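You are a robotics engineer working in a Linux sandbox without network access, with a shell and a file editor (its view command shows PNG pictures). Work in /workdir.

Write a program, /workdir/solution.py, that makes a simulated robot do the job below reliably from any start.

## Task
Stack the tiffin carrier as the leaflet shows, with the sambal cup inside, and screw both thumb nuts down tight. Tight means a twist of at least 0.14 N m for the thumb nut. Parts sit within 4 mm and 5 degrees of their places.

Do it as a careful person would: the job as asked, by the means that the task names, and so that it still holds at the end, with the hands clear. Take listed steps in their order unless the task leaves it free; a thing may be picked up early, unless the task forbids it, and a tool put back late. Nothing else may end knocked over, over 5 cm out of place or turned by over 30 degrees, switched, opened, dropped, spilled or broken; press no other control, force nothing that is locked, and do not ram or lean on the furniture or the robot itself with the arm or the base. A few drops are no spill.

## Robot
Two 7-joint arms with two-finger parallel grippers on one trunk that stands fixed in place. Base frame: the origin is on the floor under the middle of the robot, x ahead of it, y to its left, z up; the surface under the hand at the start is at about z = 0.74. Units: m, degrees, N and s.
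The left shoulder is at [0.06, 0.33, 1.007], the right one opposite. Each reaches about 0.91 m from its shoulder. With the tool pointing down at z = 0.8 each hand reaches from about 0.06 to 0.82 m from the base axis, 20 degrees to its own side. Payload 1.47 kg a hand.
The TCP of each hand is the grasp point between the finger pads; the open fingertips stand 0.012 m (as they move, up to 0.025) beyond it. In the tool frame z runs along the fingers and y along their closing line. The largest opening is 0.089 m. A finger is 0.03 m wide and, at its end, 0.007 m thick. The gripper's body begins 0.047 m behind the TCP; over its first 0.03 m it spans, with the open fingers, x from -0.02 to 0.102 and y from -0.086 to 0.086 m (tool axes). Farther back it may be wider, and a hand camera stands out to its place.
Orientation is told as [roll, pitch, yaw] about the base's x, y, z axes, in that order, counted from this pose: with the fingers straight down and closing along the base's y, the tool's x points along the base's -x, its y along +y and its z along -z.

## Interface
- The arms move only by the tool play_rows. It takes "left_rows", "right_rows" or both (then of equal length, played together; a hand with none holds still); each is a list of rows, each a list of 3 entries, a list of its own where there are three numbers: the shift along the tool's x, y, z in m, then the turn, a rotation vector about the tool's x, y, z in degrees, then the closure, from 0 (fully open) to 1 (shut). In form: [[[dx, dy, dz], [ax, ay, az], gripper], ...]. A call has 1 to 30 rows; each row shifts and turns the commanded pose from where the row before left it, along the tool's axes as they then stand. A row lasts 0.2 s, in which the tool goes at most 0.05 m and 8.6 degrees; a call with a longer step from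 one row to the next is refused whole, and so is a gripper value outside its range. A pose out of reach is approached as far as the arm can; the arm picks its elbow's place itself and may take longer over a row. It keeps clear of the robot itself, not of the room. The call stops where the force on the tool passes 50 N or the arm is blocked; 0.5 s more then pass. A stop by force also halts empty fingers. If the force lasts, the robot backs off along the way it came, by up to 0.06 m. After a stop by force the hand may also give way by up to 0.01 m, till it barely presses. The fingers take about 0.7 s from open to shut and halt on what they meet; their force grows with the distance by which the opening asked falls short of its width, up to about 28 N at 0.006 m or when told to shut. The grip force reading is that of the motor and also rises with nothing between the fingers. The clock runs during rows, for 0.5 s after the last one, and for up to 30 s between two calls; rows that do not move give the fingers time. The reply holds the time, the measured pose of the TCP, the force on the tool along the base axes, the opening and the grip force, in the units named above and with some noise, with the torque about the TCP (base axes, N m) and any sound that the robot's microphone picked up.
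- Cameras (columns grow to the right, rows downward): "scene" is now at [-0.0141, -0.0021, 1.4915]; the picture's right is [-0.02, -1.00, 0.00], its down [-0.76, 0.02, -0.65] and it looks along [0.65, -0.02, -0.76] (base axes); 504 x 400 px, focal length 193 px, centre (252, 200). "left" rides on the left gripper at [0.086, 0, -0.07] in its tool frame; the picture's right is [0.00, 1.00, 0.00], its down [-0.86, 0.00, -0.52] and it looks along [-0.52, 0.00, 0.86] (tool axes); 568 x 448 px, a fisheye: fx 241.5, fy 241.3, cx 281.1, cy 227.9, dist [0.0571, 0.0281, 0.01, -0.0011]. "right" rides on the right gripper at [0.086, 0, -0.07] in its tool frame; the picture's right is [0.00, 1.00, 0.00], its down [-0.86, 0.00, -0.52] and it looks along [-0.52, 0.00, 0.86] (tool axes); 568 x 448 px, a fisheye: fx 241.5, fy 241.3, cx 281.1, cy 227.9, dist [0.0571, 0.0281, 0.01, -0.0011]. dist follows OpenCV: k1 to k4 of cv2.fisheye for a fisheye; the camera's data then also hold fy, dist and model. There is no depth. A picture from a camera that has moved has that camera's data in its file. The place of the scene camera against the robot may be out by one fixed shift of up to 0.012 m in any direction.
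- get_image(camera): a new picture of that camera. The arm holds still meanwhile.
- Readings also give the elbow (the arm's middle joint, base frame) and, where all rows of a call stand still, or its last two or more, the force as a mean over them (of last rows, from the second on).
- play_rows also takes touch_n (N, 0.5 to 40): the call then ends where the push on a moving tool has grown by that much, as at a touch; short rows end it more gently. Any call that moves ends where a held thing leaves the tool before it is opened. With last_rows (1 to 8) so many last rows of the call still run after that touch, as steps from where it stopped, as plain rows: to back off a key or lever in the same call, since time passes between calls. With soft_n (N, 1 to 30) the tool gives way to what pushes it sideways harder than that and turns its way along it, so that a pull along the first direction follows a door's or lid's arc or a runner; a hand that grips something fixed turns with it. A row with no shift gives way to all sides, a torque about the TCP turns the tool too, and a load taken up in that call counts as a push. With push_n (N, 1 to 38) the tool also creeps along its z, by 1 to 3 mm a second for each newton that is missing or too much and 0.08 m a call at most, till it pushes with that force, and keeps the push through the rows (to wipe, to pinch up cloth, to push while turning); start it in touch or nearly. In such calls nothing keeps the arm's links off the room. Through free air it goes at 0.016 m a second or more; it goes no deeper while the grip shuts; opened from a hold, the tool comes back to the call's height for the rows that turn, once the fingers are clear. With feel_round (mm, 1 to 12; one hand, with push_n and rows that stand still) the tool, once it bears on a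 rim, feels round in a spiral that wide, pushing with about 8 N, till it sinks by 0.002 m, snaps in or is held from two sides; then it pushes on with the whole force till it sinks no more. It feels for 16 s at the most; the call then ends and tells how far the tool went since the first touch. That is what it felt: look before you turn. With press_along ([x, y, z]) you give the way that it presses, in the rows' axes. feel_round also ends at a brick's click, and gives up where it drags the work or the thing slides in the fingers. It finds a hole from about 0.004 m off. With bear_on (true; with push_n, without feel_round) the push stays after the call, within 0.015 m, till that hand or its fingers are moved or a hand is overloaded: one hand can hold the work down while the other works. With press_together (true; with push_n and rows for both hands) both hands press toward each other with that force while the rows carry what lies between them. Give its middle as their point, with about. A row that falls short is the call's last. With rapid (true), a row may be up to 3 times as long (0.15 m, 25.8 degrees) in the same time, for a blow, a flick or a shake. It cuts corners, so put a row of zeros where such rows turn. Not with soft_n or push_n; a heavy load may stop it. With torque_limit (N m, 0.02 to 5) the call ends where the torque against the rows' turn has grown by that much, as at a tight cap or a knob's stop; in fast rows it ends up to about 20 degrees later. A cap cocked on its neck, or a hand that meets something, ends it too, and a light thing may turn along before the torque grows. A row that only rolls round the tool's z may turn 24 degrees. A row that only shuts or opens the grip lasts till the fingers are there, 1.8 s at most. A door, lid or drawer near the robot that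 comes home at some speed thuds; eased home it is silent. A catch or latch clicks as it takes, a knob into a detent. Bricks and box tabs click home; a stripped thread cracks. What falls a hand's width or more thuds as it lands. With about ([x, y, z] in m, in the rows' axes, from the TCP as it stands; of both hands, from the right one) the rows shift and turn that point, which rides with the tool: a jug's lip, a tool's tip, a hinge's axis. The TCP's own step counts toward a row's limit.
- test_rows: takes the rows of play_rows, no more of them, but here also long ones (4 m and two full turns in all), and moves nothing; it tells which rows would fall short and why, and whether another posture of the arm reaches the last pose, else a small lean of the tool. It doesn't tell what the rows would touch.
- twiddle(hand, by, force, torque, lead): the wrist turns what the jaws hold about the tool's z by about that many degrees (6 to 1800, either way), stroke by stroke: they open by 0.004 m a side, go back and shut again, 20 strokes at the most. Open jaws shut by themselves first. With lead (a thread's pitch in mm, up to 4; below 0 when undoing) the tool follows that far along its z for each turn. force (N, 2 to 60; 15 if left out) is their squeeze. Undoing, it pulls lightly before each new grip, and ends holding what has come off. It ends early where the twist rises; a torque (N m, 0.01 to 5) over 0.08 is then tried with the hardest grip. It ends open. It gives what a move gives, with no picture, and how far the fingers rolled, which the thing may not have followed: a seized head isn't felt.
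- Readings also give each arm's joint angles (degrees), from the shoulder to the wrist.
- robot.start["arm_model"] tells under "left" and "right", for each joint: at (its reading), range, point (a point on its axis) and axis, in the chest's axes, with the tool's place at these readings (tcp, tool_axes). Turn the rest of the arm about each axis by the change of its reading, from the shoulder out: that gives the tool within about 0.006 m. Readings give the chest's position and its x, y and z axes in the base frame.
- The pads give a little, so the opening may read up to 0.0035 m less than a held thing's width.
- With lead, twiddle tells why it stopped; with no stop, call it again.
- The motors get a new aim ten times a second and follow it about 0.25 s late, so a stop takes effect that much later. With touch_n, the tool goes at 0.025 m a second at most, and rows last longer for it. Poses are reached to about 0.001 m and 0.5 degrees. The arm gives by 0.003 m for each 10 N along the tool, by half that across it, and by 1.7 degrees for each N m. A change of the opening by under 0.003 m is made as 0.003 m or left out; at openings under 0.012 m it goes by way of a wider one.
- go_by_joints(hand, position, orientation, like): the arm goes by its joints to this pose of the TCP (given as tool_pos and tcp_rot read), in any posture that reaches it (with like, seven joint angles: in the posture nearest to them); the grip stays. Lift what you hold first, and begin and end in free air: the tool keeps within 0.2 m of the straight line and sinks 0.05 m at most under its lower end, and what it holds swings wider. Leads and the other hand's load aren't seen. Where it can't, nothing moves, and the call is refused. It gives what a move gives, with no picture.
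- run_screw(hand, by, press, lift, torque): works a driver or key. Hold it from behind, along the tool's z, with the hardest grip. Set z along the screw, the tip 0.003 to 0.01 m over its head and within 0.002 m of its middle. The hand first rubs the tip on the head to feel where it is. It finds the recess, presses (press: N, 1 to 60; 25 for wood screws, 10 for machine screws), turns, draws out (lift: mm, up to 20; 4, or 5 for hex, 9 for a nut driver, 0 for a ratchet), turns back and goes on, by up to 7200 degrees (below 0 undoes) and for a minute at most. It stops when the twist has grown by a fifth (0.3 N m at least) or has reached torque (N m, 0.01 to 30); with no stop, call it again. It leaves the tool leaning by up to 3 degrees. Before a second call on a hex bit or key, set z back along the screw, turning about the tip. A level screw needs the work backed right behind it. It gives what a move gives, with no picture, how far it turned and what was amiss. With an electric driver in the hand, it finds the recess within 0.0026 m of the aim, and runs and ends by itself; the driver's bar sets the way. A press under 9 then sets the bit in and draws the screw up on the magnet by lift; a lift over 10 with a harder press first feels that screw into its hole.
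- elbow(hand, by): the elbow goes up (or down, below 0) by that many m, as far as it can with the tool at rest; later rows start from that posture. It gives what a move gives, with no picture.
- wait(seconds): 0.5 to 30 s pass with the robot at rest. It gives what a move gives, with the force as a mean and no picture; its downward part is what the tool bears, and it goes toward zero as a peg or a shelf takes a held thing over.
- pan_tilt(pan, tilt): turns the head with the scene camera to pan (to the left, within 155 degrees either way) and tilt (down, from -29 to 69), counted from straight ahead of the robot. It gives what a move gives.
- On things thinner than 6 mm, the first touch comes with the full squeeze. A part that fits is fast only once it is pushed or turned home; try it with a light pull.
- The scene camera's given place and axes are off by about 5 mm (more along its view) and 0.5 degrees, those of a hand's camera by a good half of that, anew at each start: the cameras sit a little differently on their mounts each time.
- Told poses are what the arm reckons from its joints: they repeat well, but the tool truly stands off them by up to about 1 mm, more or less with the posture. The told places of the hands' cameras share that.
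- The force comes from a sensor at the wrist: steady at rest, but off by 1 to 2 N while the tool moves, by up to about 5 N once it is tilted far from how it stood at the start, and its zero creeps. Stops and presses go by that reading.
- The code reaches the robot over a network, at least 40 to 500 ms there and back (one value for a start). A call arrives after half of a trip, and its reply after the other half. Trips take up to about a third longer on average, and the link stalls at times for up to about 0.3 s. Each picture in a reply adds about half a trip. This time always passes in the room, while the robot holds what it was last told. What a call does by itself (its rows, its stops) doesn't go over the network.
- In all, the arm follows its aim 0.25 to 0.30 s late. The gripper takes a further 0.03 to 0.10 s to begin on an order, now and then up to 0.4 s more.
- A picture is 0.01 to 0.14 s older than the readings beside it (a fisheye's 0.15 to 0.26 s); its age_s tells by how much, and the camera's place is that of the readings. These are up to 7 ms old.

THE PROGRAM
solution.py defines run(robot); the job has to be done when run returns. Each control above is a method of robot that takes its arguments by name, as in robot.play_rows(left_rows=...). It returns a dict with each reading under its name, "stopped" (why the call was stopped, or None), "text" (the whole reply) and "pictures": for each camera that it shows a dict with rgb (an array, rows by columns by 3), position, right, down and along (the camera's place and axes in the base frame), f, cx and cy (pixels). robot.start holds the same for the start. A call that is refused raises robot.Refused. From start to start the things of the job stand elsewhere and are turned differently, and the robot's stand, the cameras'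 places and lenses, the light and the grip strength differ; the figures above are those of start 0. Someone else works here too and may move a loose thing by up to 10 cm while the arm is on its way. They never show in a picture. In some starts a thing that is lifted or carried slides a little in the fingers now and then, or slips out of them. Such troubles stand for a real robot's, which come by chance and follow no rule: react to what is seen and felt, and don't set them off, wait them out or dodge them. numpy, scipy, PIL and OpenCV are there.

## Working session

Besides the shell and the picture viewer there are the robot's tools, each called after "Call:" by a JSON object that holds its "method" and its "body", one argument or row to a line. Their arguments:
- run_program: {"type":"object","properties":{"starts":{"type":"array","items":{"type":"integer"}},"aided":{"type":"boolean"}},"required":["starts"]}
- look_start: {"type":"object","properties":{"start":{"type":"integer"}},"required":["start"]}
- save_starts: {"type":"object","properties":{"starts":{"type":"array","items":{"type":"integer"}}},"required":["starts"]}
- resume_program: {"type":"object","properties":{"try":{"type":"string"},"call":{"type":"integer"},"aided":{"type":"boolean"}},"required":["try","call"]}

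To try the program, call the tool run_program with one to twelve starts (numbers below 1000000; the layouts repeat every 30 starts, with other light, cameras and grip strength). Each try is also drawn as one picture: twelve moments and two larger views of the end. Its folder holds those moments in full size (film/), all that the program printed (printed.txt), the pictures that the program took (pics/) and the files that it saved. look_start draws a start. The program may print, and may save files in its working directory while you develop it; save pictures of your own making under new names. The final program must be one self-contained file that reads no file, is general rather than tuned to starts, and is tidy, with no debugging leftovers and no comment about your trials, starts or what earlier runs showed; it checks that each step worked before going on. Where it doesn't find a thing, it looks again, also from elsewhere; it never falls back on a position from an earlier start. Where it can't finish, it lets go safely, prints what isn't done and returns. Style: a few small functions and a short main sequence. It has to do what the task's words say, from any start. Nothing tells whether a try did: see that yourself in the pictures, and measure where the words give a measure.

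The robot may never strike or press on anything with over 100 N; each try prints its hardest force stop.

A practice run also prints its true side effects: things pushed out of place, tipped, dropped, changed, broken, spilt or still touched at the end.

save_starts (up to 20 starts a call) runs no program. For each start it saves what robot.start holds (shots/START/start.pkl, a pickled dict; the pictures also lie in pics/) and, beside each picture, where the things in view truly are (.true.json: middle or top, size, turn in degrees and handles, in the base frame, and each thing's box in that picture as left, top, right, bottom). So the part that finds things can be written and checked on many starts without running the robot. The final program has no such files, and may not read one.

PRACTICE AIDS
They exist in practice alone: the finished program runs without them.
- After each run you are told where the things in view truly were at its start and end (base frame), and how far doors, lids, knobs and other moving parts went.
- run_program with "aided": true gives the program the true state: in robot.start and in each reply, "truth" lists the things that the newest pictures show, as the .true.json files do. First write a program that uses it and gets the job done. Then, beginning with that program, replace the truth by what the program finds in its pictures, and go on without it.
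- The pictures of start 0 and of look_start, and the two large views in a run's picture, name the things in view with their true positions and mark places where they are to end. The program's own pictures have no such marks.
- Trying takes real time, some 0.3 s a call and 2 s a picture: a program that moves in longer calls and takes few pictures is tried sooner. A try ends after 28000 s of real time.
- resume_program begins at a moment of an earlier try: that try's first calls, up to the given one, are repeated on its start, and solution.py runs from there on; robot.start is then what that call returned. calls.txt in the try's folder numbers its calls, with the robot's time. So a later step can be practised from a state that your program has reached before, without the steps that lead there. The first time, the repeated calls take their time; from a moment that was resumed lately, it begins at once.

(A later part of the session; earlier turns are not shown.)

Call:
{"method": "run_program", "body": {
  "starts": [1000,1001,1002,1003,1004,1005,1006,1007,1008,1009,1010,1011]
}}

```text
start 1000: the program ran to its end; ended at 1062 s after 434 calls; force stops 0; side effects: none; picture: runs/033_start1000/film.png
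truly, at the start (base frame, m): carrier frame middle [0.67, 0.019, 0.847], turned 180.0 degrees; green tiffin tin middle [0.666, -0.317, 0.773], turned -5.0 degrees; yellow tiffin tin middle [0.649, 0.384, 0.773], turned 2.0 degrees; red tiffin tin middle [0.654, 0.234, 0.773], turned 2.0 degrees; sambal cup middle [0.531, 0.305, 0.761], turned -178.0 degrees; tiffin lid middle [0.703, -0.176, 0.76], turned 175.0 degrees; carrying handle middle [0.549, -0.219, 0.769], turned -95.0 degrees; thumb nut middle [0.519, 0.39, 0.752], turned -178.0 degrees; thumb nut middle [0.524, 0.22, 0.752], turned -178.0 degrees; beige tray middle [0.616, 0.308, 0.747], turned -88.0 degrees
truly, at the end (base frame, m): carrier frame middle [0.56, 0.066, 0.847], turned -174.0 degrees; green tiffin tin middle [0.561, 0.067, 0.774], turned 6.0 degrees; yellow tiffin tin middle [0.56, 0.066, 0.826], turned 6.0 degrees; red tiffin tin middle [0.561, 0.066, 0.878], turned 6.0 degrees; tiffin lid middle [0.561, 0.066, 0.917], turned -178.0 degrees; carrying handle middle [0.561, 0.066, 0.958], turned -175.0 degrees; thumb nut middle [0.482, 0.058, 0.946], turned 156.0 degrees; thumb nut middle [0.637, 0.074, 0.946], turned -173.0 degrees; beige tray middle [0.616, 0.308, 0.747], turned -88.0 degrees; cream tray middle [0.642, -0.247, 0.747], turned -95.0 degrees
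The carrier is stacked and both thumb nuts are tight.

start 1001: the program ran to its end; ended at 1083 s after 488 calls; force stops 0; side effects: none; picture: runs/033_start1001/film.png
truly, at the start (base frame, m): carrier frame middle [0.733, 0.019, 0.847], turned -96.0 degrees; green tiffin tin middle [0.711, -0.325, 0.773], turned 5.0 degrees; yellow tiffin tin middle [0.702, 0.392, 0.773], turned 3.0 degrees; red tiffin tin middle [0.71, 0.242, 0.773], turned 3.0 degrees; sambal cup middle [0.586, 0.31, 0.761], turned -177.0 degrees; tiffin lid middle [0.725, -0.18, 0.76], turned -175.0 degrees; carrying handle middle [0.58, -0.247, 0.769], turned -85.0 degrees; thumb nut middle [0.703, 0.484, 0.748], turned -177.0 degrees; thumb nut middle [0.581, 0.225, 0.752], turned -177.0 degrees; beige tray middle [0.671, 0.315, 0.747], turned -87.0 degrees; cream tray middle [0.676, -0.259, 0.747], turned -85.0 degrees
truly, at the end (base frame, m): carrier frame middle [0.589, 0.036, 0.847], turned -95.0 degrees; green tiffin tin middle [0.59, 0.035, 0.774], turned 85.0 degrees; yellow tiffin tin middle [0.589, 0.035, 0.826], turned -96.0 degrees; red tiffin tin middle [0.589, 0.036, 0.878], turned -96.0 degrees; tiffin lid middle [0.59, 0.035, 0.917], turned -126.0 degrees; carrying handle middle [0.589, 0.036, 0.958], turned -95.0 degrees; thumb nut middle [0.581, -0.042, 0.946], turned 24.0 degrees; thumb nut middle [0.596, 0.113, 0.946], turned 154.0 degrees; beige tray middle [0.671, 0.315, 0.747], turned -87.0 degrees; cream tray middle [0.676, -0.259, 0.747], turned -85.0 degrees; hall door lever middle [0.189, 0.672, 1.021], turned to -0.0 degrees (shut 0.0, open 40.0)
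truly, parts that move: hall door lever turns from 0 (shut) to 40 (open) degrees: -0 at the start, -0 to -0 on the way, -0 at the end
Trouble: the frame is not where it was seen
The carrier is stacked and both thumb nuts are tight.

start 1002: the program ran to its end; ended at 1011 s after 473 calls; force stops 0; side effects: none; picture: runs/033_start1002/film.png
truly, at the start (base frame, m): carrier frame middle [0.612, -0.063, 0.847], turned 57.0 degrees; green tiffin tin middle [0.663, -0.421, 0.773], turned 1.0 degrees; yellow tiffin tin middle [0.665, 0.295, 0.773], turned 0.0 degrees; red tiffin tin middle [0.665, 0.145, 0.773], turned 0.0 degrees; sambal cup middle [0.545, 0.22, 0.761], turned 180.0 degrees; tiffin lid middle [0.685, -0.277, 0.76], turned -179.0 degrees; carrying handle middle [0.529, -0.375, 0.769], turned 101.0 degrees; thumb nut middle [0.492, 0.389, 0.748], turned -70.0 degrees; thumb nut middle [0.516, 0.087, 0.752], turned -19.0 degrees; beige tray middle [0.63, 0.22, 0.747], turned -90.0 degrees; cream tray middle [0.631, -0.353, 0.747], turned -89.0 degrees
truly, at the end (base frame, m): carrier frame middle [0.58, -0.038, 0.847], turned 58.0 degrees; green tiffin tin middle [0.581, -0.039, 0.774], turned 58.0 degrees; yellow tiffin tin middle [0.581, -0.039, 0.826], turned 58.0 degrees; red tiffin tin middle [0.581, -0.039, 0.878], turned 58.0 degrees; tiffin lid middle [0.581, -0.039, 0.917], turned -152.0 degrees; carrying handle middle [0.581, -0.038, 0.958], turned -122.0 degrees; thumb nut middle [0.622, 0.028, 0.946], turned 17.0 degrees; thumb nut middle [0.538, -0.104, 0.946], turned 159.0 degrees; cream tray middle [0.631, -0.353, 0.747], turned -89.0 degrees; beige tray middle [0.63, 0.22, 0.747], turned -90.0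 degrees
truly, parts that move: hall door lever turns from 0 (shut) to 40 (open) degrees: -0 at the start, -0 to -0 on the way, -0 at the end
Trouble: stopped in row 6 (right hand): the held thing left the tool; the commanded pose is now the measured one
Trouble: the handle does not sit in its place
The carrier is stacked and both thumb nuts are tight.

start 1003: the program ran to its end; ended at 1089 s after 469 calls; force stops 0; side effects: none; picture: runs/033_start1003/film.png
truly, at the start (base frame, m): carrier frame middle [0.668, -0.008, 0.847], turned -86.0 degrees; green tiffin tin middle [0.71, -0.363, 0.773], turned -3.0 degrees; yellow tiffin tin middle [0.708, 0.34, 0.773], turned 3.0 degrees; red tiffin tin middle [0.715, 0.191, 0.773], turned 3.0 degrees; sambal cup middle [0.592, 0.26, 0.761], turned -177.0 degrees; tiffin lid middle [0.744, -0.222, 0.76], turned 177.0 degrees; carrying handle middle [0.591, -0.267, 0.769], turned -93.0 degrees; thumb nut middle [0.578, 0.344, 0.752], turned -177.0 degrees; thumb nut middle [0.586, 0.175, 0.752], turned -177.0 degrees
truly, at the end (base frame, m): carrier frame middle [0.612, 0.014, 0.847], turned -115.0 degrees; green tiffin tin middle [0.612, 0.015, 0.774], turned 65.0 degrees; yellow tiffin tin middle [0.612, 0.013, 0.826], turned 65.0 degrees; red tiffin tin middle [0.613, 0.013, 0.878], turned 65.0 degrees; tiffin lid middle [0.612, 0.014, 0.917], turned -148.0 degrees; carrying handle middle [0.613, 0.015, 0.958], turned -115.0 degrees; thumb nut middle [0.644, 0.085, 0.946], turned -145.0 degrees; thumb nut middle [0.579, -0.057, 0.946], turned 126.0 degrees; beige tray middle [0.677, 0.264, 0.747], turned -87.0 degrees; cream tray middle [0.684, -0.293, 0.747], turned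 -93.0 degrees
truly, parts that move: hall door lever turns from 0 (shut) to 40 (open) degrees: -0 at the start, -0 to -0 on the way, -0 at the end
Trouble: the fingers do not close on the sambal cup
Trouble: the sambal cup does not sit in its place
The carrier is stacked and both thumb nuts are tight.

start 1004: the program ran to its end; ended at 941 s after 440 calls; force stops 0; side effects: none; picture: runs/033_start1004/film.png
truly, at the start (base frame, m): carrier frame middle [0.7, -0.104, 0.847], turned -177.0 degrees; green tiffin tin middle [0.737, -0.423, 0.773], turned 2.0 degrees; yellow tiffin tin middle [0.715, 0.295, 0.773], turned 0.0 degrees; red tiffin tin middle [0.715, 0.145, 0.773], turned 0.0 degrees; sambal cup middle [0.595, 0.22, 0.761], turned 180.0 degrees; tiffin lid middle [0.757, -0.28, 0.76], turned -178.0 degrees; carrying handle middle [0.609, -0.339, 0.769], turned -88.0 degrees; thumb nut middle [0.585, 0.305, 0.752], turned 180.0 degrees; thumb nut middle [0.585, 0.135, 0.752], turned 180.0 degrees; hall door lever middle [0.189, 0.572, 1.021], turned to -0.0 degrees (shut 0.0, open 40.0)
truly, at the end (base frame, m): carrier frame middle [0.583, -0.026, 0.847], turned -124.0 degrees; green tiffin tin middle [0.582, -0.026, 0.774], turned 56.0 degrees; yellow tiffin tin middle [0.584, -0.026, 0.826], turned 56.0 degrees; red tiffin tin middle [0.584, -0.026, 0.878], turned 56.0 degrees; tiffin lid middle [0.584, -0.027, 0.917], turned -155.0 degrees; carrying handle middle [0.584, -0.026, 0.958], turned 56.0 degrees; thumb nut middle [0.539, -0.09, 0.946], turned 88.0 degrees; thumb nut middle [0.627, 0.039, 0.946], turned 117.0 degrees; beige tray middle [0.68, 0.22, 0.747], turned -90.0 degrees; cream tray middle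 [0.705, -0.356, 0.747], turned -88.0 degrees; hall door lever middle [0.189, 0.572, 1.021], turned to -0.0 degrees (shut 0.0, open 40.0)
truly, parts that move: hall door lever turns from 0 (shut) to 40 (open) degrees: -0 at the start, -0 to -0 on the way, -0 at the end
The carrier is stacked and both thumb nuts are tight.

start 1005: the program ran to its end; ended at 1055 s after 437 calls; force stops 0; side effects: none; picture: runs/033_start1005/film.png
truly, at the start (base frame, m): carrier frame middle [0.67, -0.072, 0.847], turned -174.0 degrees; green tiffin tin middle [0.677, -0.415, 0.773], turned -1.0 degrees; yellow tiffin tin middle [0.66, 0.286, 0.773], turned 2.0 degrees; red tiffin tin middle [0.667, 0.136, 0.773], turned 2.0 degrees; sambal cup middle [0.544, 0.206, 0.761], turned -178.0 degrees; tiffin lid middle [0.704, -0.272, 0.76], turned 179.0 degrees; carrying handle middle [0.553, -0.325, 0.769], turned -91.0 degrees; thumb nut middle [0.572, 0.39, 0.748], turned -60.0 degrees; thumb nut middle [0.537, 0.121, 0.752], turned -178.0 degrees; beige tray middle [0.629, 0.21, 0.747], turned -88.0 degrees; cream tray middle [0.648, -0.346, 0.747], turned -91.0 degrees
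truly, at the end (base frame, m): carrier frame middle [0.573, -0.028, 0.847], turned -128.0 degrees; green tiffin tin middle [0.574, -0.028, 0.774], turned 52.0 degrees; yellow tiffin tin middle [0.574, -0.027, 0.826], turned 52.0 degrees; red tiffin tin middle [0.574, -0.028, 0.878], turned 52.0 degrees; tiffin lid middle [0.575, -0.028, 0.917], turned -158.0 degrees; carrying handle middle [0.574, -0.027, 0.958], turned -128.0 degrees; thumb nut middle [0.525, -0.089, 0.946], turned 114.0 degrees; thumb nut middle [0.621, 0.033, 0.946], turned 112.0 degrees; beige tray middle [0.629, 0.21, 0.747], turned -88.0 degrees; cream tray middle [0.648, -0.346, 0.747], turned -91.0 degrees
The carrier is stacked and both thumb nuts are tight.

start 1006: the program ran to its end; ended at 970 s after 428 calls; force stops 0; side effects: none; picture: runs/033_start1006/film.png
truly, at the start (base frame, m): carrier frame middle [0.599, 0.1, 0.847], turned 103.0 degrees; green tiffin tin middle [0.66, -0.268, 0.773], turned 0.0 degrees; yellow tiffin tin middle [0.664, 0.447, 0.773], turned -2.0 degrees; red tiffin tin middle [0.659, 0.297, 0.773], turned -2.0 degrees; sambal cup middle [0.542, 0.376, 0.761], turned 178.0 degrees; tiffin lid middle [0.685, -0.125, 0.76], turned 180.0 degrees; carrying handle middle [0.535, -0.18, 0.769], turned -90.0 degrees; thumb nut middle [0.534, 0.461, 0.752], turned 178.0 degrees; thumb nut middle [0.535, 0.26, 0.752], turned 175.0 degrees; beige tray middle [0.627, 0.373, 0.747], turned -92.0 degrees; cream tray middle [0.63, -0.2, 0.747], turned -90.0 degrees
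truly, at the end (base frame, m): carrier frame middle [0.577, 0.064, 0.847], turned 95.0 degrees; green tiffin tin middle [0.576, 0.064, 0.774], turned 95.0 degrees; yellow tiffin tin middle [0.576, 0.063, 0.826], turned -85.0 degrees; red tiffin tin middle [0.577, 0.063, 0.878], turned -85.0 degrees; tiffin lid middle [0.577, 0.064, 0.917], turned -145.0 degrees; carrying handle middle [0.576, 0.063, 0.958], turned -85.0 degrees; thumb nut middle [0.584, -0.013, 0.946], turned 125.0 degrees; thumb nut middle [0.569, 0.142, 0.946], turned 33.0 degrees; beige tray middle [0.627, 0.373, 0.747], turned -92.0 degrees; cream tray middle [0.63, -0.2, 0.747], turned -90.0 degrees
The carrier is stacked and both thumb nuts are tight.

start 1007: the program ran to its end; ended at 1038 s after 438 calls; force stops 0; side effects: none; picture: runs/033_start1007/film.png
truly, at the start (base frame, m): carrier frame middle [0.651, -0.027, 0.847], turned -25.0 degrees; green tiffin tin middle [0.727, -0.364, 0.773], turned -1.0 degrees; yellow tiffin tin middle [0.71, 0.341, 0.773], turned -5.0 degrees; red tiffin tin middle [0.698, 0.191, 0.773], turned -5.0 degrees; sambal cup middle [0.584, 0.276, 0.761], turned 175.0 degrees; tiffin lid middle [0.755, -0.222, 0.76], turned 179.0 degrees; carrying handle middle [0.604, -0.273, 0.769], turned -91.0 degrees; thumb nut middle [0.581, 0.361, 0.752], turned 175.0 degrees; thumb nut middle [0.54, 0.148, 0.752], turned 0.0 degrees; beige tray middle [0.669, 0.269, 0.747], turned -95.0 degrees
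truly, at the end (base frame, m): carrier frame middle [0.604, 0.001, 0.847], turned 55.0 degrees; green tiffin tin middle [0.605, 0.001, 0.774], turned 55.0 degrees; yellow tiffin tin middle [0.604, 0.002, 0.826], turned 54.0 degrees; red tiffin tin middle [0.604, 0.001, 0.878], turned 55.0 degrees; tiffin lid middle [0.605, 0.0, 0.917], turned -155.0 degrees; carrying handle middle [0.604, 0.0, 0.958], turned -125.0 degrees; thumb nut middle [0.559, -0.063, 0.946], turned 84.0 degrees; thumb nut middle [0.649, 0.065, 0.946], turned 60.0 degrees; beige tray middle [0.669, 0.269, 0.747], turned -95.0 degrees; cream tray middle [0.699, -0.295, 0.747], turned -91.0 degrees
truly, parts that move: hall door lever turns from 0 (shut) to 40 (open) degrees: -0 at the start, -0 to -0 on the way, -0 at the end
The carrier is stacked and both thumb nuts are tight.

start 1008: the program ran to its end; ended at 976 s after 427 calls; force stops 0; side effects: none; picture: runs/033_start1008/film.png
truly, at the start (base frame, m): carrier frame middle [0.601, 0.079, 0.847], turned 154.0 degrees; green tiffin tin middle [0.66, -0.268, 0.773], turned 0.0 degrees; yellow tiffin tin middle [0.653, 0.439, 0.773], turned 7.0 degrees; red tiffin tin middle [0.671, 0.29, 0.773], turned 7.0 degrees; sambal cup middle [0.543, 0.35, 0.761], turned -173.0 degrees; tiffin lid middle [0.685, -0.125, 0.76], turned 180.0 degrees; carrying handle middle [0.535, -0.18, 0.769], turned -90.0 degrees; thumb nut middle [0.523, 0.433, 0.752], turned -173.0 degrees; thumb nut middle [0.543, 0.264, 0.752], turned -173.0 degrees; cream tray middle [0.63, -0.2, 0.747], turned -90.0 degrees
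truly, at the end (base frame, m): carrier frame middle [0.557, 0.071, 0.847], turned 154.0 degrees; green tiffin tin middle [0.558, 0.071, 0.774], turned -26.0 degrees; yellow tiffin tin middle [0.556, 0.072, 0.826], turned -26.0 degrees; red tiffin tin middle [0.558, 0.07, 0.878], turned -26.0 degrees; tiffin lid middle [0.557, 0.071, 0.917], turned -147.0 degrees; carrying handle middle [0.558, 0.071, 0.958], turned 154.0 degrees; thumb nut middle [0.627, 0.037, 0.946], turned 155.0 degrees; thumb nut middle [0.487, 0.105, 0.946], turned 166.0 degrees; beige tray middle [0.627, 0.36, 0.747], turned -83.0 degrees; cream tray middle [0.63, -0.2, 0.747], turned -90.0 degrees
The carrier is stacked and both thumb nuts are tight.

start 1009: the program ran to its end; ended at 1073 s after 402 calls; force stops 0; side effects: none; picture: runs/033_start1009/film.png
truly, at the start (base frame, m): carrier frame middle [0.595, 0.015, 0.847], turned -98.0 degrees; green tiffin tin middle [0.61, -0.318, 0.773], turned 0.0 degrees; yellow tiffin tin middle [0.606, 0.384, 0.773], turned 1.0 degrees; red tiffin tin middle [0.609, 0.234, 0.773], turned 1.0 degrees; sambal cup middle [0.488, 0.307, 0.761], turned -179.0 degrees; tiffin lid middle [0.635, -0.175, 0.76], turned 180.0 degrees; carrying handle middle [0.485, -0.23, 0.769], turned -90.0 degrees; thumb nut middle [0.476, 0.392, 0.752], turned -179.0 degrees; thumb nut middle [0.479, 0.222, 0.752], turned -179.0 degrees; beige tray middle [0.573, 0.309, 0.747], turned -89.0 degrees; cream tray middle [0.58, -0.25, 0.747], turned -90.0 degrees
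truly, at the end (base frame, m): carrier frame middle [0.595, 0.018, 0.847], turned -98.0 degrees; green tiffin tin middle [0.596, 0.017, 0.774], turned 82.0 degrees; yellow tiffin tin middle [0.596, 0.017, 0.826], turned 82.0 degrees; red tiffin tin middle [0.595, 0.016, 0.878], turned 82.0 degrees; tiffin lid middle [0.596, 0.016, 0.917], turned 175.0 degrees; carrying handle middle [0.596, 0.016, 0.958], turned -98.0 degrees; thumb nut middle [0.585, -0.06, 0.946], turned 114.0 degrees; thumb nut middle [0.605, 0.095, 0.946], turned 112.0 degrees; beige tray middle [0.573, 0.309, 0.747], turned -89.0 degrees; cream tray middle [0.58, -0.25, 0.747], turned -90.0 degrees
The carrier is stacked and both thumb nuts are tight.

start 1010: the program ran to its end; ended at 951 s after 431 calls; force stops 0; side effects: none; picture: runs/033_start1010/film.png
truly, at the start (base frame, m): carrier frame middle [0.608, 0.084, 0.847], turned 148.0 degrees; green tiffin tin middle [0.662, -0.271, 0.773], turned 1.0 degrees; yellow tiffin tin middle [0.675, 0.448, 0.773], turned 0.0 degrees; red tiffin tin middle [0.674, 0.298, 0.773], turned 0.0 degrees; sambal cup middle [0.555, 0.373, 0.761], turned 180.0 degrees; tiffin lid middle [0.684, -0.128, 0.76], turned -179.0 degrees; carrying handle middle [0.535, -0.186, 0.769], turned -89.0 degrees; thumb nut middle [0.545, 0.458, 0.752], turned 180.0 degrees; thumb nut middle [0.544, 0.288, 0.752], turned 180.0 degrees; beige tray middle [0.64, 0.373, 0.747], turned -90.0 degrees
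truly, at the end (base frame, m): carrier frame middle [0.555, 0.075, 0.847], turned 148.0 degrees; green tiffin tin middle [0.555, 0.074, 0.774], turned -32.0 degrees; yellow tiffin tin middle [0.554, 0.075, 0.826], turned -31.0 degrees; red tiffin tin middle [0.556, 0.075, 0.878], turned -32.0 degrees; tiffin lid middle [0.557, 0.075, 0.917], turned -152.0 degrees; carrying handle middle [0.556, 0.075, 0.958], turned 149.0 degrees; thumb nut middle [0.621, 0.034, 0.946], turned 148.0 degrees; thumb nut middle [0.488, 0.116, 0.946], turned 149.0 degrees; cream tray middle [0.63, -0.204, 0.747], turned -89.0 degrees; beige tray middle [0.64, 0.373, 0.747], turned -90.0 degrees
The carrier is stacked and both thumb nuts are tight.

start 1011: the program ran to its end; ended at 1024 s after 435 calls; force stops 0; side effects: none; picture: runs/033_start1011/film.png
truly, at the start (base frame, m): carrier frame middle [0.757, -0.014, 0.847], turned 131.0 degrees; green tiffin tin middle [0.76, -0.368, 0.773], turned 0.0 degrees; yellow tiffin tin middle [0.76, 0.348, 0.773], turned -3.0 degrees; red tiffin tin middle [0.752, 0.198, 0.773], turned -3.0 degrees; sambal cup middle [0.636, 0.279, 0.761], turned 177.0 degrees; tiffin lid middle [0.755, -0.228, 0.76], turned -91.0 degrees; carrying handle middle [0.635, -0.28, 0.769], turned -90.0 degrees; thumb nut middle [0.63, 0.365, 0.752], turned 177.0 degrees; thumb nut middle [0.602, 0.148, 0.752], turned 79.0 degrees; cream tray middle [0.73, -0.3, 0.747], turned -90.0 degrees
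truly, at the end (base frame, m): carrier frame middle [0.633, 0.006, 0.847], turned 60.0 degrees; green tiffin tin middle [0.634, 0.007, 0.774], turned 60.0 degrees; yellow tiffin tin middle [0.635, 0.007, 0.826], turned 60.0 degrees; red tiffin tin middle [0.635, 0.007, 0.878], turned 60.0 degrees; tiffin lid middle [0.635, 0.006, 0.917], turned -61.0 degrees; carrying handle middle [0.635, 0.006, 0.958], turned -120.0 degrees; thumb nut middle [0.672, 0.074, 0.946], turned -150.0 degrees; thumb nut middle [0.595, -0.062, 0.946], turned -98.0 degrees; beige tray middle [0.721, 0.275, 0.747], turned -93.0 degrees; cream tray middle [0.73, -0.3, 0.747], turned -90.0 degrees; hall door lever middle [0.239, 0.622, 1.021], turned to -0.0 degrees (shut 0.0, open 40.0)
truly, parts that move: hall door lever turns from 0 (shut) to 40 (open) degrees: -0 at the start, -0 to -0 on the way, -0 at the end
The carrier is stacked and both thumb nuts are tight.
```

```bash
cd /workdir && md5sum solution.py dev/final_v1.py && wc -l solution.py && ls runs | tail -15
```

```text
e74e66d6643c83605e54bcfe39e703c9  solution.py
e74e66d6643c83605e54bcfe39e703c9  dev/final_v1.py
1065 solution.py
031_start262
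031_start263
032_start262
033_start1000
033_start1001
033_start1002
033_start1003
033_start1004
033_start1005
033_start1006
033_start1007
033_start1008
033_start1009
033_start1010
033_start1011
```

```bash
cd /workdir && sed -n 1,420p solution.py
```

```text
"""Stack the tiffin carrier as its leaflet shows and screw both thumb nuts tight.

Each part is found by fitting the edges of its shape to the hand cameras' pictures.
It is measured again in the fingers and then lowered on to its place by touch.
Lengths are in m, angles in degrees, and poses are 4 x 4 matrices in the base frame.
"""
import contextlib
import itertools

import cv2
import numpy as np
from scipy import fft, ndimage
from scipy.spatial.transform import Rotation

TABLE = 0.740
CRUISE = TABLE + 0.285
ROD_X = 0.078
TRAY_HALF = (0.150, 0.135)
TRAY_FLOOR = 0.004
FULL_OPENING = 0.0887


# ---------------------------------------------------------------- poses

def shift(x=0.0, y=0.0, z=0.0):
    pose = np.eye(4)
    pose[:3, 3] = x, y, z
    return pose


def spin(x=0.0, y=0.0, z=0.0):
    pose = np.eye(4)
    pose[:3, :3] = Rotation.from_rotvec([x, y, z], degrees=True).as_matrix()
    return pose


def nudge(step):
    """The pose of a shift (three numbers) and a rotation vector (three more)."""
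    return shift(*step[:3]) @ spin(*step[3:])


def step_between(a, b):
    """The shift and rotation vector, in a's axes, that lead from a to b."""
    rel = np.linalg.inv(a) @ b
    return np.r_[rel[:3, 3], Rotation.from_matrix(rel[:3, :3]).as_rotvec(degrees=True)]


def raised(pose, by):
    return shift(z=by) @ pose


def upright(pose, z):
    return shift(*pose[:2, 3], z) @ spin(z=heading(pose))


def carry(pose, points):
    return points @ pose[:3, :3].T + pose[:3, 3]


def heading(pose):
    return np.degrees(np.arctan2(-pose[0, 1], pose[1, 1]))


def tilt(pose):
    return np.degrees(np.arccos(min(1.0, abs(pose[2, 2]))))


def apart(a, b):
    return np.hypot(*(a[:2, 3] - b[:2, 3]))


def unit(vectors):
    return vectors / (np.linalg.norm(vectors, axis=-1, keepdims=True) + 1e-12)


def spin_about(pose, yaw):
    """The pose turned on the spot, about the upright."""
    return shift(*pose[:3, 3]) @ spin(z=yaw) @ shift(*-pose[:3, 3]) @ pose


def wrap(angle, period=360.0):
    return (angle + period / 2) % period - period / 2


DOWN = spin(y=180)
CAMERA = shift(0.086, 0, -0.07) @ spin(y=-31) @ spin(z=90)


# ---------------------------------------------------------------- shapes
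# An edge is a row of short strokes (n x 2 x 3). A shape gives two lists of edges for an eye
# in its own axes: those with a dark side, which lies to their left, and those of any contrast.

def circle(radius, z, x=0.0):
    count = int(np.clip(2 * np.pi * radius / 0.002, 16, 90))
    angle = np.linspace(0, 2 * np.pi, count, endpoint=False)[:, None] + [-0.01, 0.01]
    return np.stack([x + radius * np.cos(angle), radius * np.sin(angle), z + 0 * angle], -1)


def line(a, b, spacing=0.003):
    a, b = np.array(a), np.array(b)
    count = max(2, round(np.linalg.norm(b - a) / spacing))
    along = (np.arange(count)[:, None] + [0.45, 0.55]) / count
    return a + along[..., None] * (b - a)


def outline(radius, near_z, far_z, eye):
    """A circle whose side towards the eye lies at another height than the rest."""
    edge = circle(radius, far_z)
    middle = edge.mean(1)[:, :2]
    edge[((eye[:2] - middle) * middle).sum(1) > 0, :, 2] = near_z
    return edge


def rounded(half_x, half_y, radius, z):
    """A rectangle with round corners."""
    x, y, corners = half_x - radius, half_y - radius, circle(radius, z)[1::3]
    sides = [line((s * x, s * half_y, z), (-s * x, s * half_y, z), 0.005) for s in (1, -1)]
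    sides += [line((s * half_x, -s * y, z), (s * half_x, s * y, z), 0.005) for s in (1, -1)]
    return np.concatenate(sides + [corners + np.sign(corners[:, :1]) * [x, y, 0]])


def flanks(a, b, radius, eye, spacing=0.003):
    """The two silhouettes of a round bar."""
    axis = line(a, b, spacing)
    along = unit(np.subtract(b, a))
    out = eye - a - np.dot(eye - a, along) * along
    rise = radius / max(np.linalg.norm(out), 1.01 * radius)
    out = unit(out)
    side = np.cross(along, out) * np.sqrt(1 - rise ** 2)
    return np.concatenate([axis + radius * (rise * out + side), axis[:, ::-1] + radius * (rise * out - side)])


def frame_edges(eye):
    plain = [circle(0.066, 0.011), circle(0.058, 0.011)]
    for s in (1, -1):
        x = s * ROD_X
        plain += [line((s * 0.09, -0.011, 0.0035), (s * 0.09, 0.011, 0.0035)),
                  flanks((x, 0, 0.02), (x, 0, 0.178), 0.0039, eye, 0.004),
                  flanks((x, 0, 0.194), (x, 0, 0.211), 0.0027, eye, 0.001)]
        plain += [line((s * 0.069, y, 0.0035), (s * 0.089, y, 0.0035)) for y in (0.0115, -0.0115)]
    return [], plain


def tin_edges(eye):
    dark = [outline(0.0624, 0.0558, 0.058, eye), outline(0.0589, 0.058, 0.0554, eye)[:, ::-1]]
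    plain = []
    for s in (1, -1):
        ring = circle(0.0098, 0.0536, s * ROD_X)
        plain += [ring[abs(ring[:, 0, 0]) > 0.0705], circle(0.0051, 0.0536, s * ROD_X)]
        plain += [line((s * 0.064, y, 0.0536), (s * 0.069, y, 0.0536), 0.002) for y in (0.0052, -0.0052)]
    return dark, plain


def cup_edges(eye):
    return [], [circle(0.026, 0.034), circle(0.0229, 0.034)]


def lid_edges(eye):
    return [outline(0.0623, 0.007, 0.0095, eye), outline(0.0249, 0.020, 0.0317, eye)], []


def handle_edges(eye):
    dark = [flanks((-0.025, 0, 0.0426), (0.025, 0, 0.0426), 0.0083, eye, 0.0012)]
    plain = []
    for s in (1, -1):
        plain += [circle(0.004, 0.0043, s * ROD_X),
                  line((s * 0.0908, -0.012, 0.0043), (s * 0.0908, 0.012, 0.0043), 0.002),
                  line((-0.09, s * 0.0128, 0.0043), (0.09, s * 0.0128, 0.0043), 0.005),
                  flanks((s * 0.036, 0, 0.012), (s * 0.036, 0, 0.032), 0.0039, eye)]
    return dark, plain


def nut_edges(eye):
    foot = outline(0.0138, 0.0055, 0.016, eye)
    return [foot[foot[:, 0, 2] < 0.01]], [circle(0.0135, 0.016), circle(0.0031, 0.016)]


def tray_edges(eye):
    x, y = TRAY_HALF
    return [rounded(x, y, 0.017, 0.013)[:, ::-1], rounded(x - 0.003, y - 0.003, 0.014, 0.013)], []


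def box(low, high):
    """A convex solid, as planes (normal, offset) that are negative inside."""
    return np.c_[np.r_[np.eye(3), -np.eye(3)], np.r_[np.negative(high), low]]


def drum(radius, low, high, x=0.0):
    angle = np.linspace(0, 2 * np.pi, 24, endpoint=False)
    wall = np.c_[np.cos(angle), np.sin(angle), 0 * angle, -radius - x * np.cos(angle)]
    return np.r_[wall, [[0, 0, 1, -high], [0, 0, -1, low]]]


def fingertips(opening):
    """How far the fingertips stand beyond the TCP."""
    return 0.055 * np.sqrt(1 - (opening / 0.11 - 0.155) ** 2) - 0.030


def gripper_solids(opening):
    tip, half = fingertips(opening), opening / 2
    solids = [box((-0.04, -0.1, -0.15), (0.04, 0.1, -0.040))]
    for mirror in ([1, 1, 1, 1], [1, -1, 1, 1]):
        solids += [box((-0.017, half, tip - 0.045), (0.017, half + 0.015, tip + 0.002)) * mirror,
                   box((-0.019, half - 0.003, -0.06), (0.019, half + 0.028, tip - 0.036)) * mirror,
                   box((-0.019, half - 0.02, -0.06), (0.019, half + 0.06, tip - 0.052)) * mirror]
    return solids


def hand_solids(opening, width):
    """The room that the gripper and its camera need to close from this opening on a thing."""
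    return gripper_solids(opening) + gripper_solids(width) + [box((0.04, -0.025, -0.13), (0.105, 0.025, -0.045))]


def moved(solids, pose):
    return [planes @ np.linalg.inv(pose) for planes in solids]


def distance(solids, points):
    """Roughly the least distance between the solids and the points; negative where they overlap."""
    return min(((points @ planes[:, :3].T + planes[:, 3]).max(1).min() for planes in solids), default=1.0)


class Shape:
    """Edges and solids about the middle of a thing's foot; x runs from rod to rod. The fingers hold
    it across width, along its y, with their tips at one of the holds."""

    def __init__(self, edges, solids, radius, is_round, width, holds):
        self.edge_lists, self.solids, self.radius, self.is_round = edges, solids, radius, is_round
        self.width, self.holds = width, holds
        self.turns = [spin(z=yaw) for yaw in range(0, 360, 30 if is_round else 180)]

    def edges(self, eye=(0, 1e-6, 100.0)):
        """All strokes, and for each whether its left side is dark."""
        dark, plain = self.edge_lists(np.array(eye))
        strokes = np.concatenate(dark + plain)
        return strokes, np.arange(len(strokes)) < sum(map(len, dark))

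    def points(self):
        return self.edges()[0][:, 0]


def pair(radius, low, high):
    return [drum(radius, low, high, x) for x in (ROD_X, -ROD_X)]


FRAME = Shape(frame_edges, [drum(0.065, 0, 0.010), *pair(0.002, 0, 0.212)], 0.09, False,
              0.008, [shift(ROD_X, 0, 0.155) @ spin(z=yaw) for yaw in (90, -90)])
TIN = Shape(tin_edges, [drum(0.0615, 0, 0.055), *pair(0.0105, 0.041, 0.0533)], 0.088, False,
            0.0064, [shift(0, y, 0.028) for y in (0.0605, -0.0605)])
CUP = Shape(cup_edges, [drum(0.024, 0, 0.033)], 0.026, True, 0.0516, [shift(z=0.020)])
LID = Shape(lid_edges, [drum(0.061, 0, 0.0065), drum(0.05, 0, 0.014), drum(0.024, 0, 0.031)], 0.0625, True,
            0.0497, [shift(z=0.021)])
HANDLE = Shape(handle_edges, [box((-0.092, -0.014, 0), (0.092, 0.014, 0.004)),
                              box((-0.04, -0.0058, 0.0368), (0.04, 0.0058, 0.0484))], 0.091, False,
               0.0167, [shift(z=0.026)])
NUT = Shape(nut_edges, [drum(0.0132, 0.006, 0.0155)], 0.014, True,
            0.028, [shift(x, 0, z) for z in (0.005, 0.0115) for x in (0, 0.005, -0.005)])
TRAY = Shape(tray_edges, [], 0.2, False, 0, [])


class Thing:
    """In the frame's axes, seat is where it belongs and entry the height from which it is lowered there."""

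    def __init__(self, name, shape, seat=(0, 0, 0), entry=0.0):
        self.name, self.shape, self.seat, self.entry = name, shape, np.array(seat), entry
        self.pose = None

    def solids(self):
        return moved(self.shape.solids, self.pose)

    def points(self):
        return carry(self.pose, self.shape.points())

    def covers(self, other):
        """Whether, seen from above, the other thing reaches into this one."""
        if self.shape is other.shape and apart(self.pose, other.pose) < self.shape.radius:
            return True
        walls = moved([planes[planes[:, 2] == 0] for planes in self.shape.solids], self.pose)
        return other.shape is not TRAY and distance(walls, np.r_[other.points(), [other.pose[:3, 3]]]) < -0.007


def assembly(parts):
    """The shape of the frame with these parts in their seats."""
    def edges(eye):
        dark, plain = frame_edges(eye)
        for part in parts:
            more_dark, more_plain = part.shape.edge_lists(eye - part.seat)
            dark, plain = dark + [e + part.seat for e in more_dark], plain + [e + part.seat for e in more_plain]
        return dark, plain

    solids = FRAME.solids + [planes for part in parts for planes in moved(part.shape.solids, shift(*part.seat))]
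    return Shape(edges, solids, FRAME.radius, False, FRAME.width, FRAME.holds)


# ---------------------------------------------------------------- seeing

def sample(image, spots):
    flat = spots.reshape(-1, spots.shape[-2], 2).astype(np.float32)
    return cv2.remap(image, flat, None, cv2.INTER_LINEAR).reshape(spots.shape[:-1] + image.shape[2:])


def grain(image):
    """For each pixel a complex number: twice the angle of its edge's normal, sized 0 to 1 by clearness."""
    across, down = (cv2.Sobel(image, -1, *order) / 8 for order in ((1, 0), (0, 1)))
    doubled = ((across + 1j * down) ** 2).sum(2)
    energy = (across ** 2 + down ** 2).sum(2)
    floor = 4 + 3 * np.percentile(energy[energy > 0], 30) if energy.any() else 1
    return ndimage.gaussian_filter(doubled, 0.8) / (ndimage.gaussian_filter(energy, 0.8) + floor)


class View:
    """A picture of a hand's fisheye camera; mount is the correction of the camera's told place."""

    def __init__(self, picture, tool, opening, mount):
        self.picture, self.told, self.mount = picture, tool @ CAMERA, mount
        self.blockers = moved(gripper_solids(opening), tool)
        self.image = cv2.GaussianBlur(picture["rgb"].astype(np.float32), (0, 0), 0.7)
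        self.grain = grain(self.image)
        self.glare = ndimage.minimum_filter(self.image.min(2), 3) > 245

    def camera(self):
        return self.told @ nudge(self.mount)

    def project(self, points, camera=None):
        lens = self.picture
        x, y, z = np.moveaxis(carry(np.linalg.inv(self.camera() if camera is None else camera), points), -1, 0)
        radius = np.hypot(x, y) + 1e-12
        angle = np.minimum(np.arctan2(radius, z), 1.6)
        scale = angle * np.polyval([*lens["dist"][::-1], 1], angle ** 2) / radius
        return np.stack([lens["f"] * scale * x + lens["cx"], lens["fy"] * scale * y + lens["cy"]], -1)

    def shows(self, points, solids=()):
        """Which of the points lie in the picture with nothing in front of them."""
        spots, (rows, columns) = self.project(points), self.image.shape[:2]
        off = abs(spots - [columns / 2, rows / 2])
        seen = (off < [columns / 2 - 5, rows / 2 - 5]).all(-1) & (np.hypot(off[..., 0], off[..., 1]) < 0.48 * columns)
        for planes in [*self.blockers, *solids]:
            here, there = points @ planes[:, :3].T + planes[:, 3], planes @ self.camera()[:, 3]
            crossing = here / np.where(here == there, 1e-12, here - there)
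            enters = np.where(here >= there, crossing, 0).max(-1, initial=0)
            leaves = np.where(here < there, crossing, 1).min(-1, initial=1)
            seen &= enters >= leaves
        return seen

    def edges_of(self, shape, pose, solids):
        """The shape's visible strokes, their dark flags, their pixels and their unit normals."""
        eye = (np.linalg.inv(pose) @ self.camera())[:3, 3]
        strokes, dark = shape.edges(eye)
        end_on = abs((unit(strokes[:, 1] - strokes[:, 0]) * unit(strokes[:, 0] - eye)).sum(1)) > 0.99
        seen = self.shows(carry(pose, strokes.mean(1)), moved(shape.solids, pose) + list(solids)) & ~end_on
        ends = self.project(carry(pose, strokes[seen]))
        normals = unit(ends[:, 1] - ends[:, 0])[:, ::-1] * [-1, 1]
        return strokes[seen].mean(1), dark[seen], ends.mean(1), normals

    def snap(self, spots, normals, dark, width):
        """How far along its normal each spot's best edge lies, and how much to trust it."""
        steps = np.arange(-width - 1.5, width + 1.6, 0.5)
        beside = np.arange(-1, 2)[:, None, None, None] * (normals[:, ::-1] * [-1, 1])[:, None]
        profile = sample(self.image, spots[:, None] + steps[:, None] * normals[:, None] + beside).mean(0)
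        slope = profile[:, 2:] - profile[:, :-2]
        strength = np.where(dark[:, None], slope.sum(2) / 3 ** 0.5, np.linalg.norm(slope, axis=2))
        before, at, after = strength[:, :-2], strength[:, 1:-1], strength[:, 2:]
        peaks = np.where((at >= before) & (at >= after) & (at > 3), at, 0)
        best = np.arange(len(spots)), np.argmax(np.sqrt(peaks) * np.exp(-(steps[2:-2] / width) ** 2), 1)
        bend = np.minimum(before[best] - 2 * at[best] + after[best], -1e-6)
        offset = steps[2:-2][best[1]] + np.clip((before[best] - after[best]) / bend / 4, -0.25, 0.25)
        return offset, peaks[best] ** 2 / (peaks[best] ** 2 + 80)

    def colours(self, points, solids):
        return sample(self.image, self.project(points)[None])[0, self.shows(points, solids)]

    def plan(self, centre, z, cells, cell):
        """The points of a square patch of the level plane z, and the picture's colours there."""
        offsets = (np.arange(cells) - cells // 2) * cell
        points = np.stack(np.broadcast_arrays(centre[0] + offsets, centre[1] + offsets[:, None], z), -1)
        return points, sample(self.image, self.project(points))


def fit(shape, pose, views, spread, widths=(6, 4, 3, 2, 1.5), solids=(), mount_spread=(0,) * 6):
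    """The pose that lays the shape's edges on those of the views. spread says how far it may be out,
    as a step in its own axes. With mount_spread the views' shared mount is corrected too."""
    spread = np.r_[spread, mount_spread].astype(float)
    free, amount = np.flatnonzero(spread), np.zeros(12)
    mount, first_mount = views[0].mount, views[0].mount.copy()
    for width in widths:
        found = []
        for view in views:
            points, dark, spots, normals = view.edges_of(shape, pose @ nudge(amount[:6] * spread[:6]), solids)
            if len(points):
                offset, trust = view.snap(spots, normals, dark, width)
                found.append((view, points, spots + offset[:, None] * normals, normals, trust))
        if not found:
            break

        def misses(values):
            body, camera = pose @ nudge(values[:6]), nudge(first_mount + values[6:])
            return np.concatenate([((view.project(carry(body, points), view.told @ camera) - aims) * normals).sum(1)
                                   for view, points, aims, normals, _ in found])

        miss = misses(amount * spread)
        slopes = np.stack([misses((amount + 1e-3 * np.eye(12)[i]) * spread) - miss for i in free], 1) / 1e-3
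        trust, change = np.concatenate([entry[4] for entry in found]), np.zeros(len(free))
        for _ in range(4):
            weighted = slopes.T * trust / (1 + (3 * (miss + slopes @ change) / width) ** 2) / (width / 1.5) ** 2
            change = -np.linalg.solve(weighted @ slopes + np.eye(len(free)), weighted @ miss + amount[free])
        amount[free] += change
        mount[:] = first_mount + amount[6:] * spread[6:]
    return pose @ nudge(amount[:6] * spread[:6])


def match(shape, pose, views, solids=()):
    """How well the views show the shape at this pose: near 1 for a clear fit, near 0 for none."""
    marks = []
    for view in views:
        _, dark, spots, normals = view.edges_of(shape, pose, solids)
        if len(spots):
            column, row = np.round(spots).astype(int).T
            agree = (view.grain[row, column] * (normals @ [1, -1j]) ** 2).real
            offset, trust = view.snap(spots, normals, dark, 2)
            agree = np.where((abs(offset) < 1.2) & (trust > 0), agree, np.minimum(agree, 0))
```

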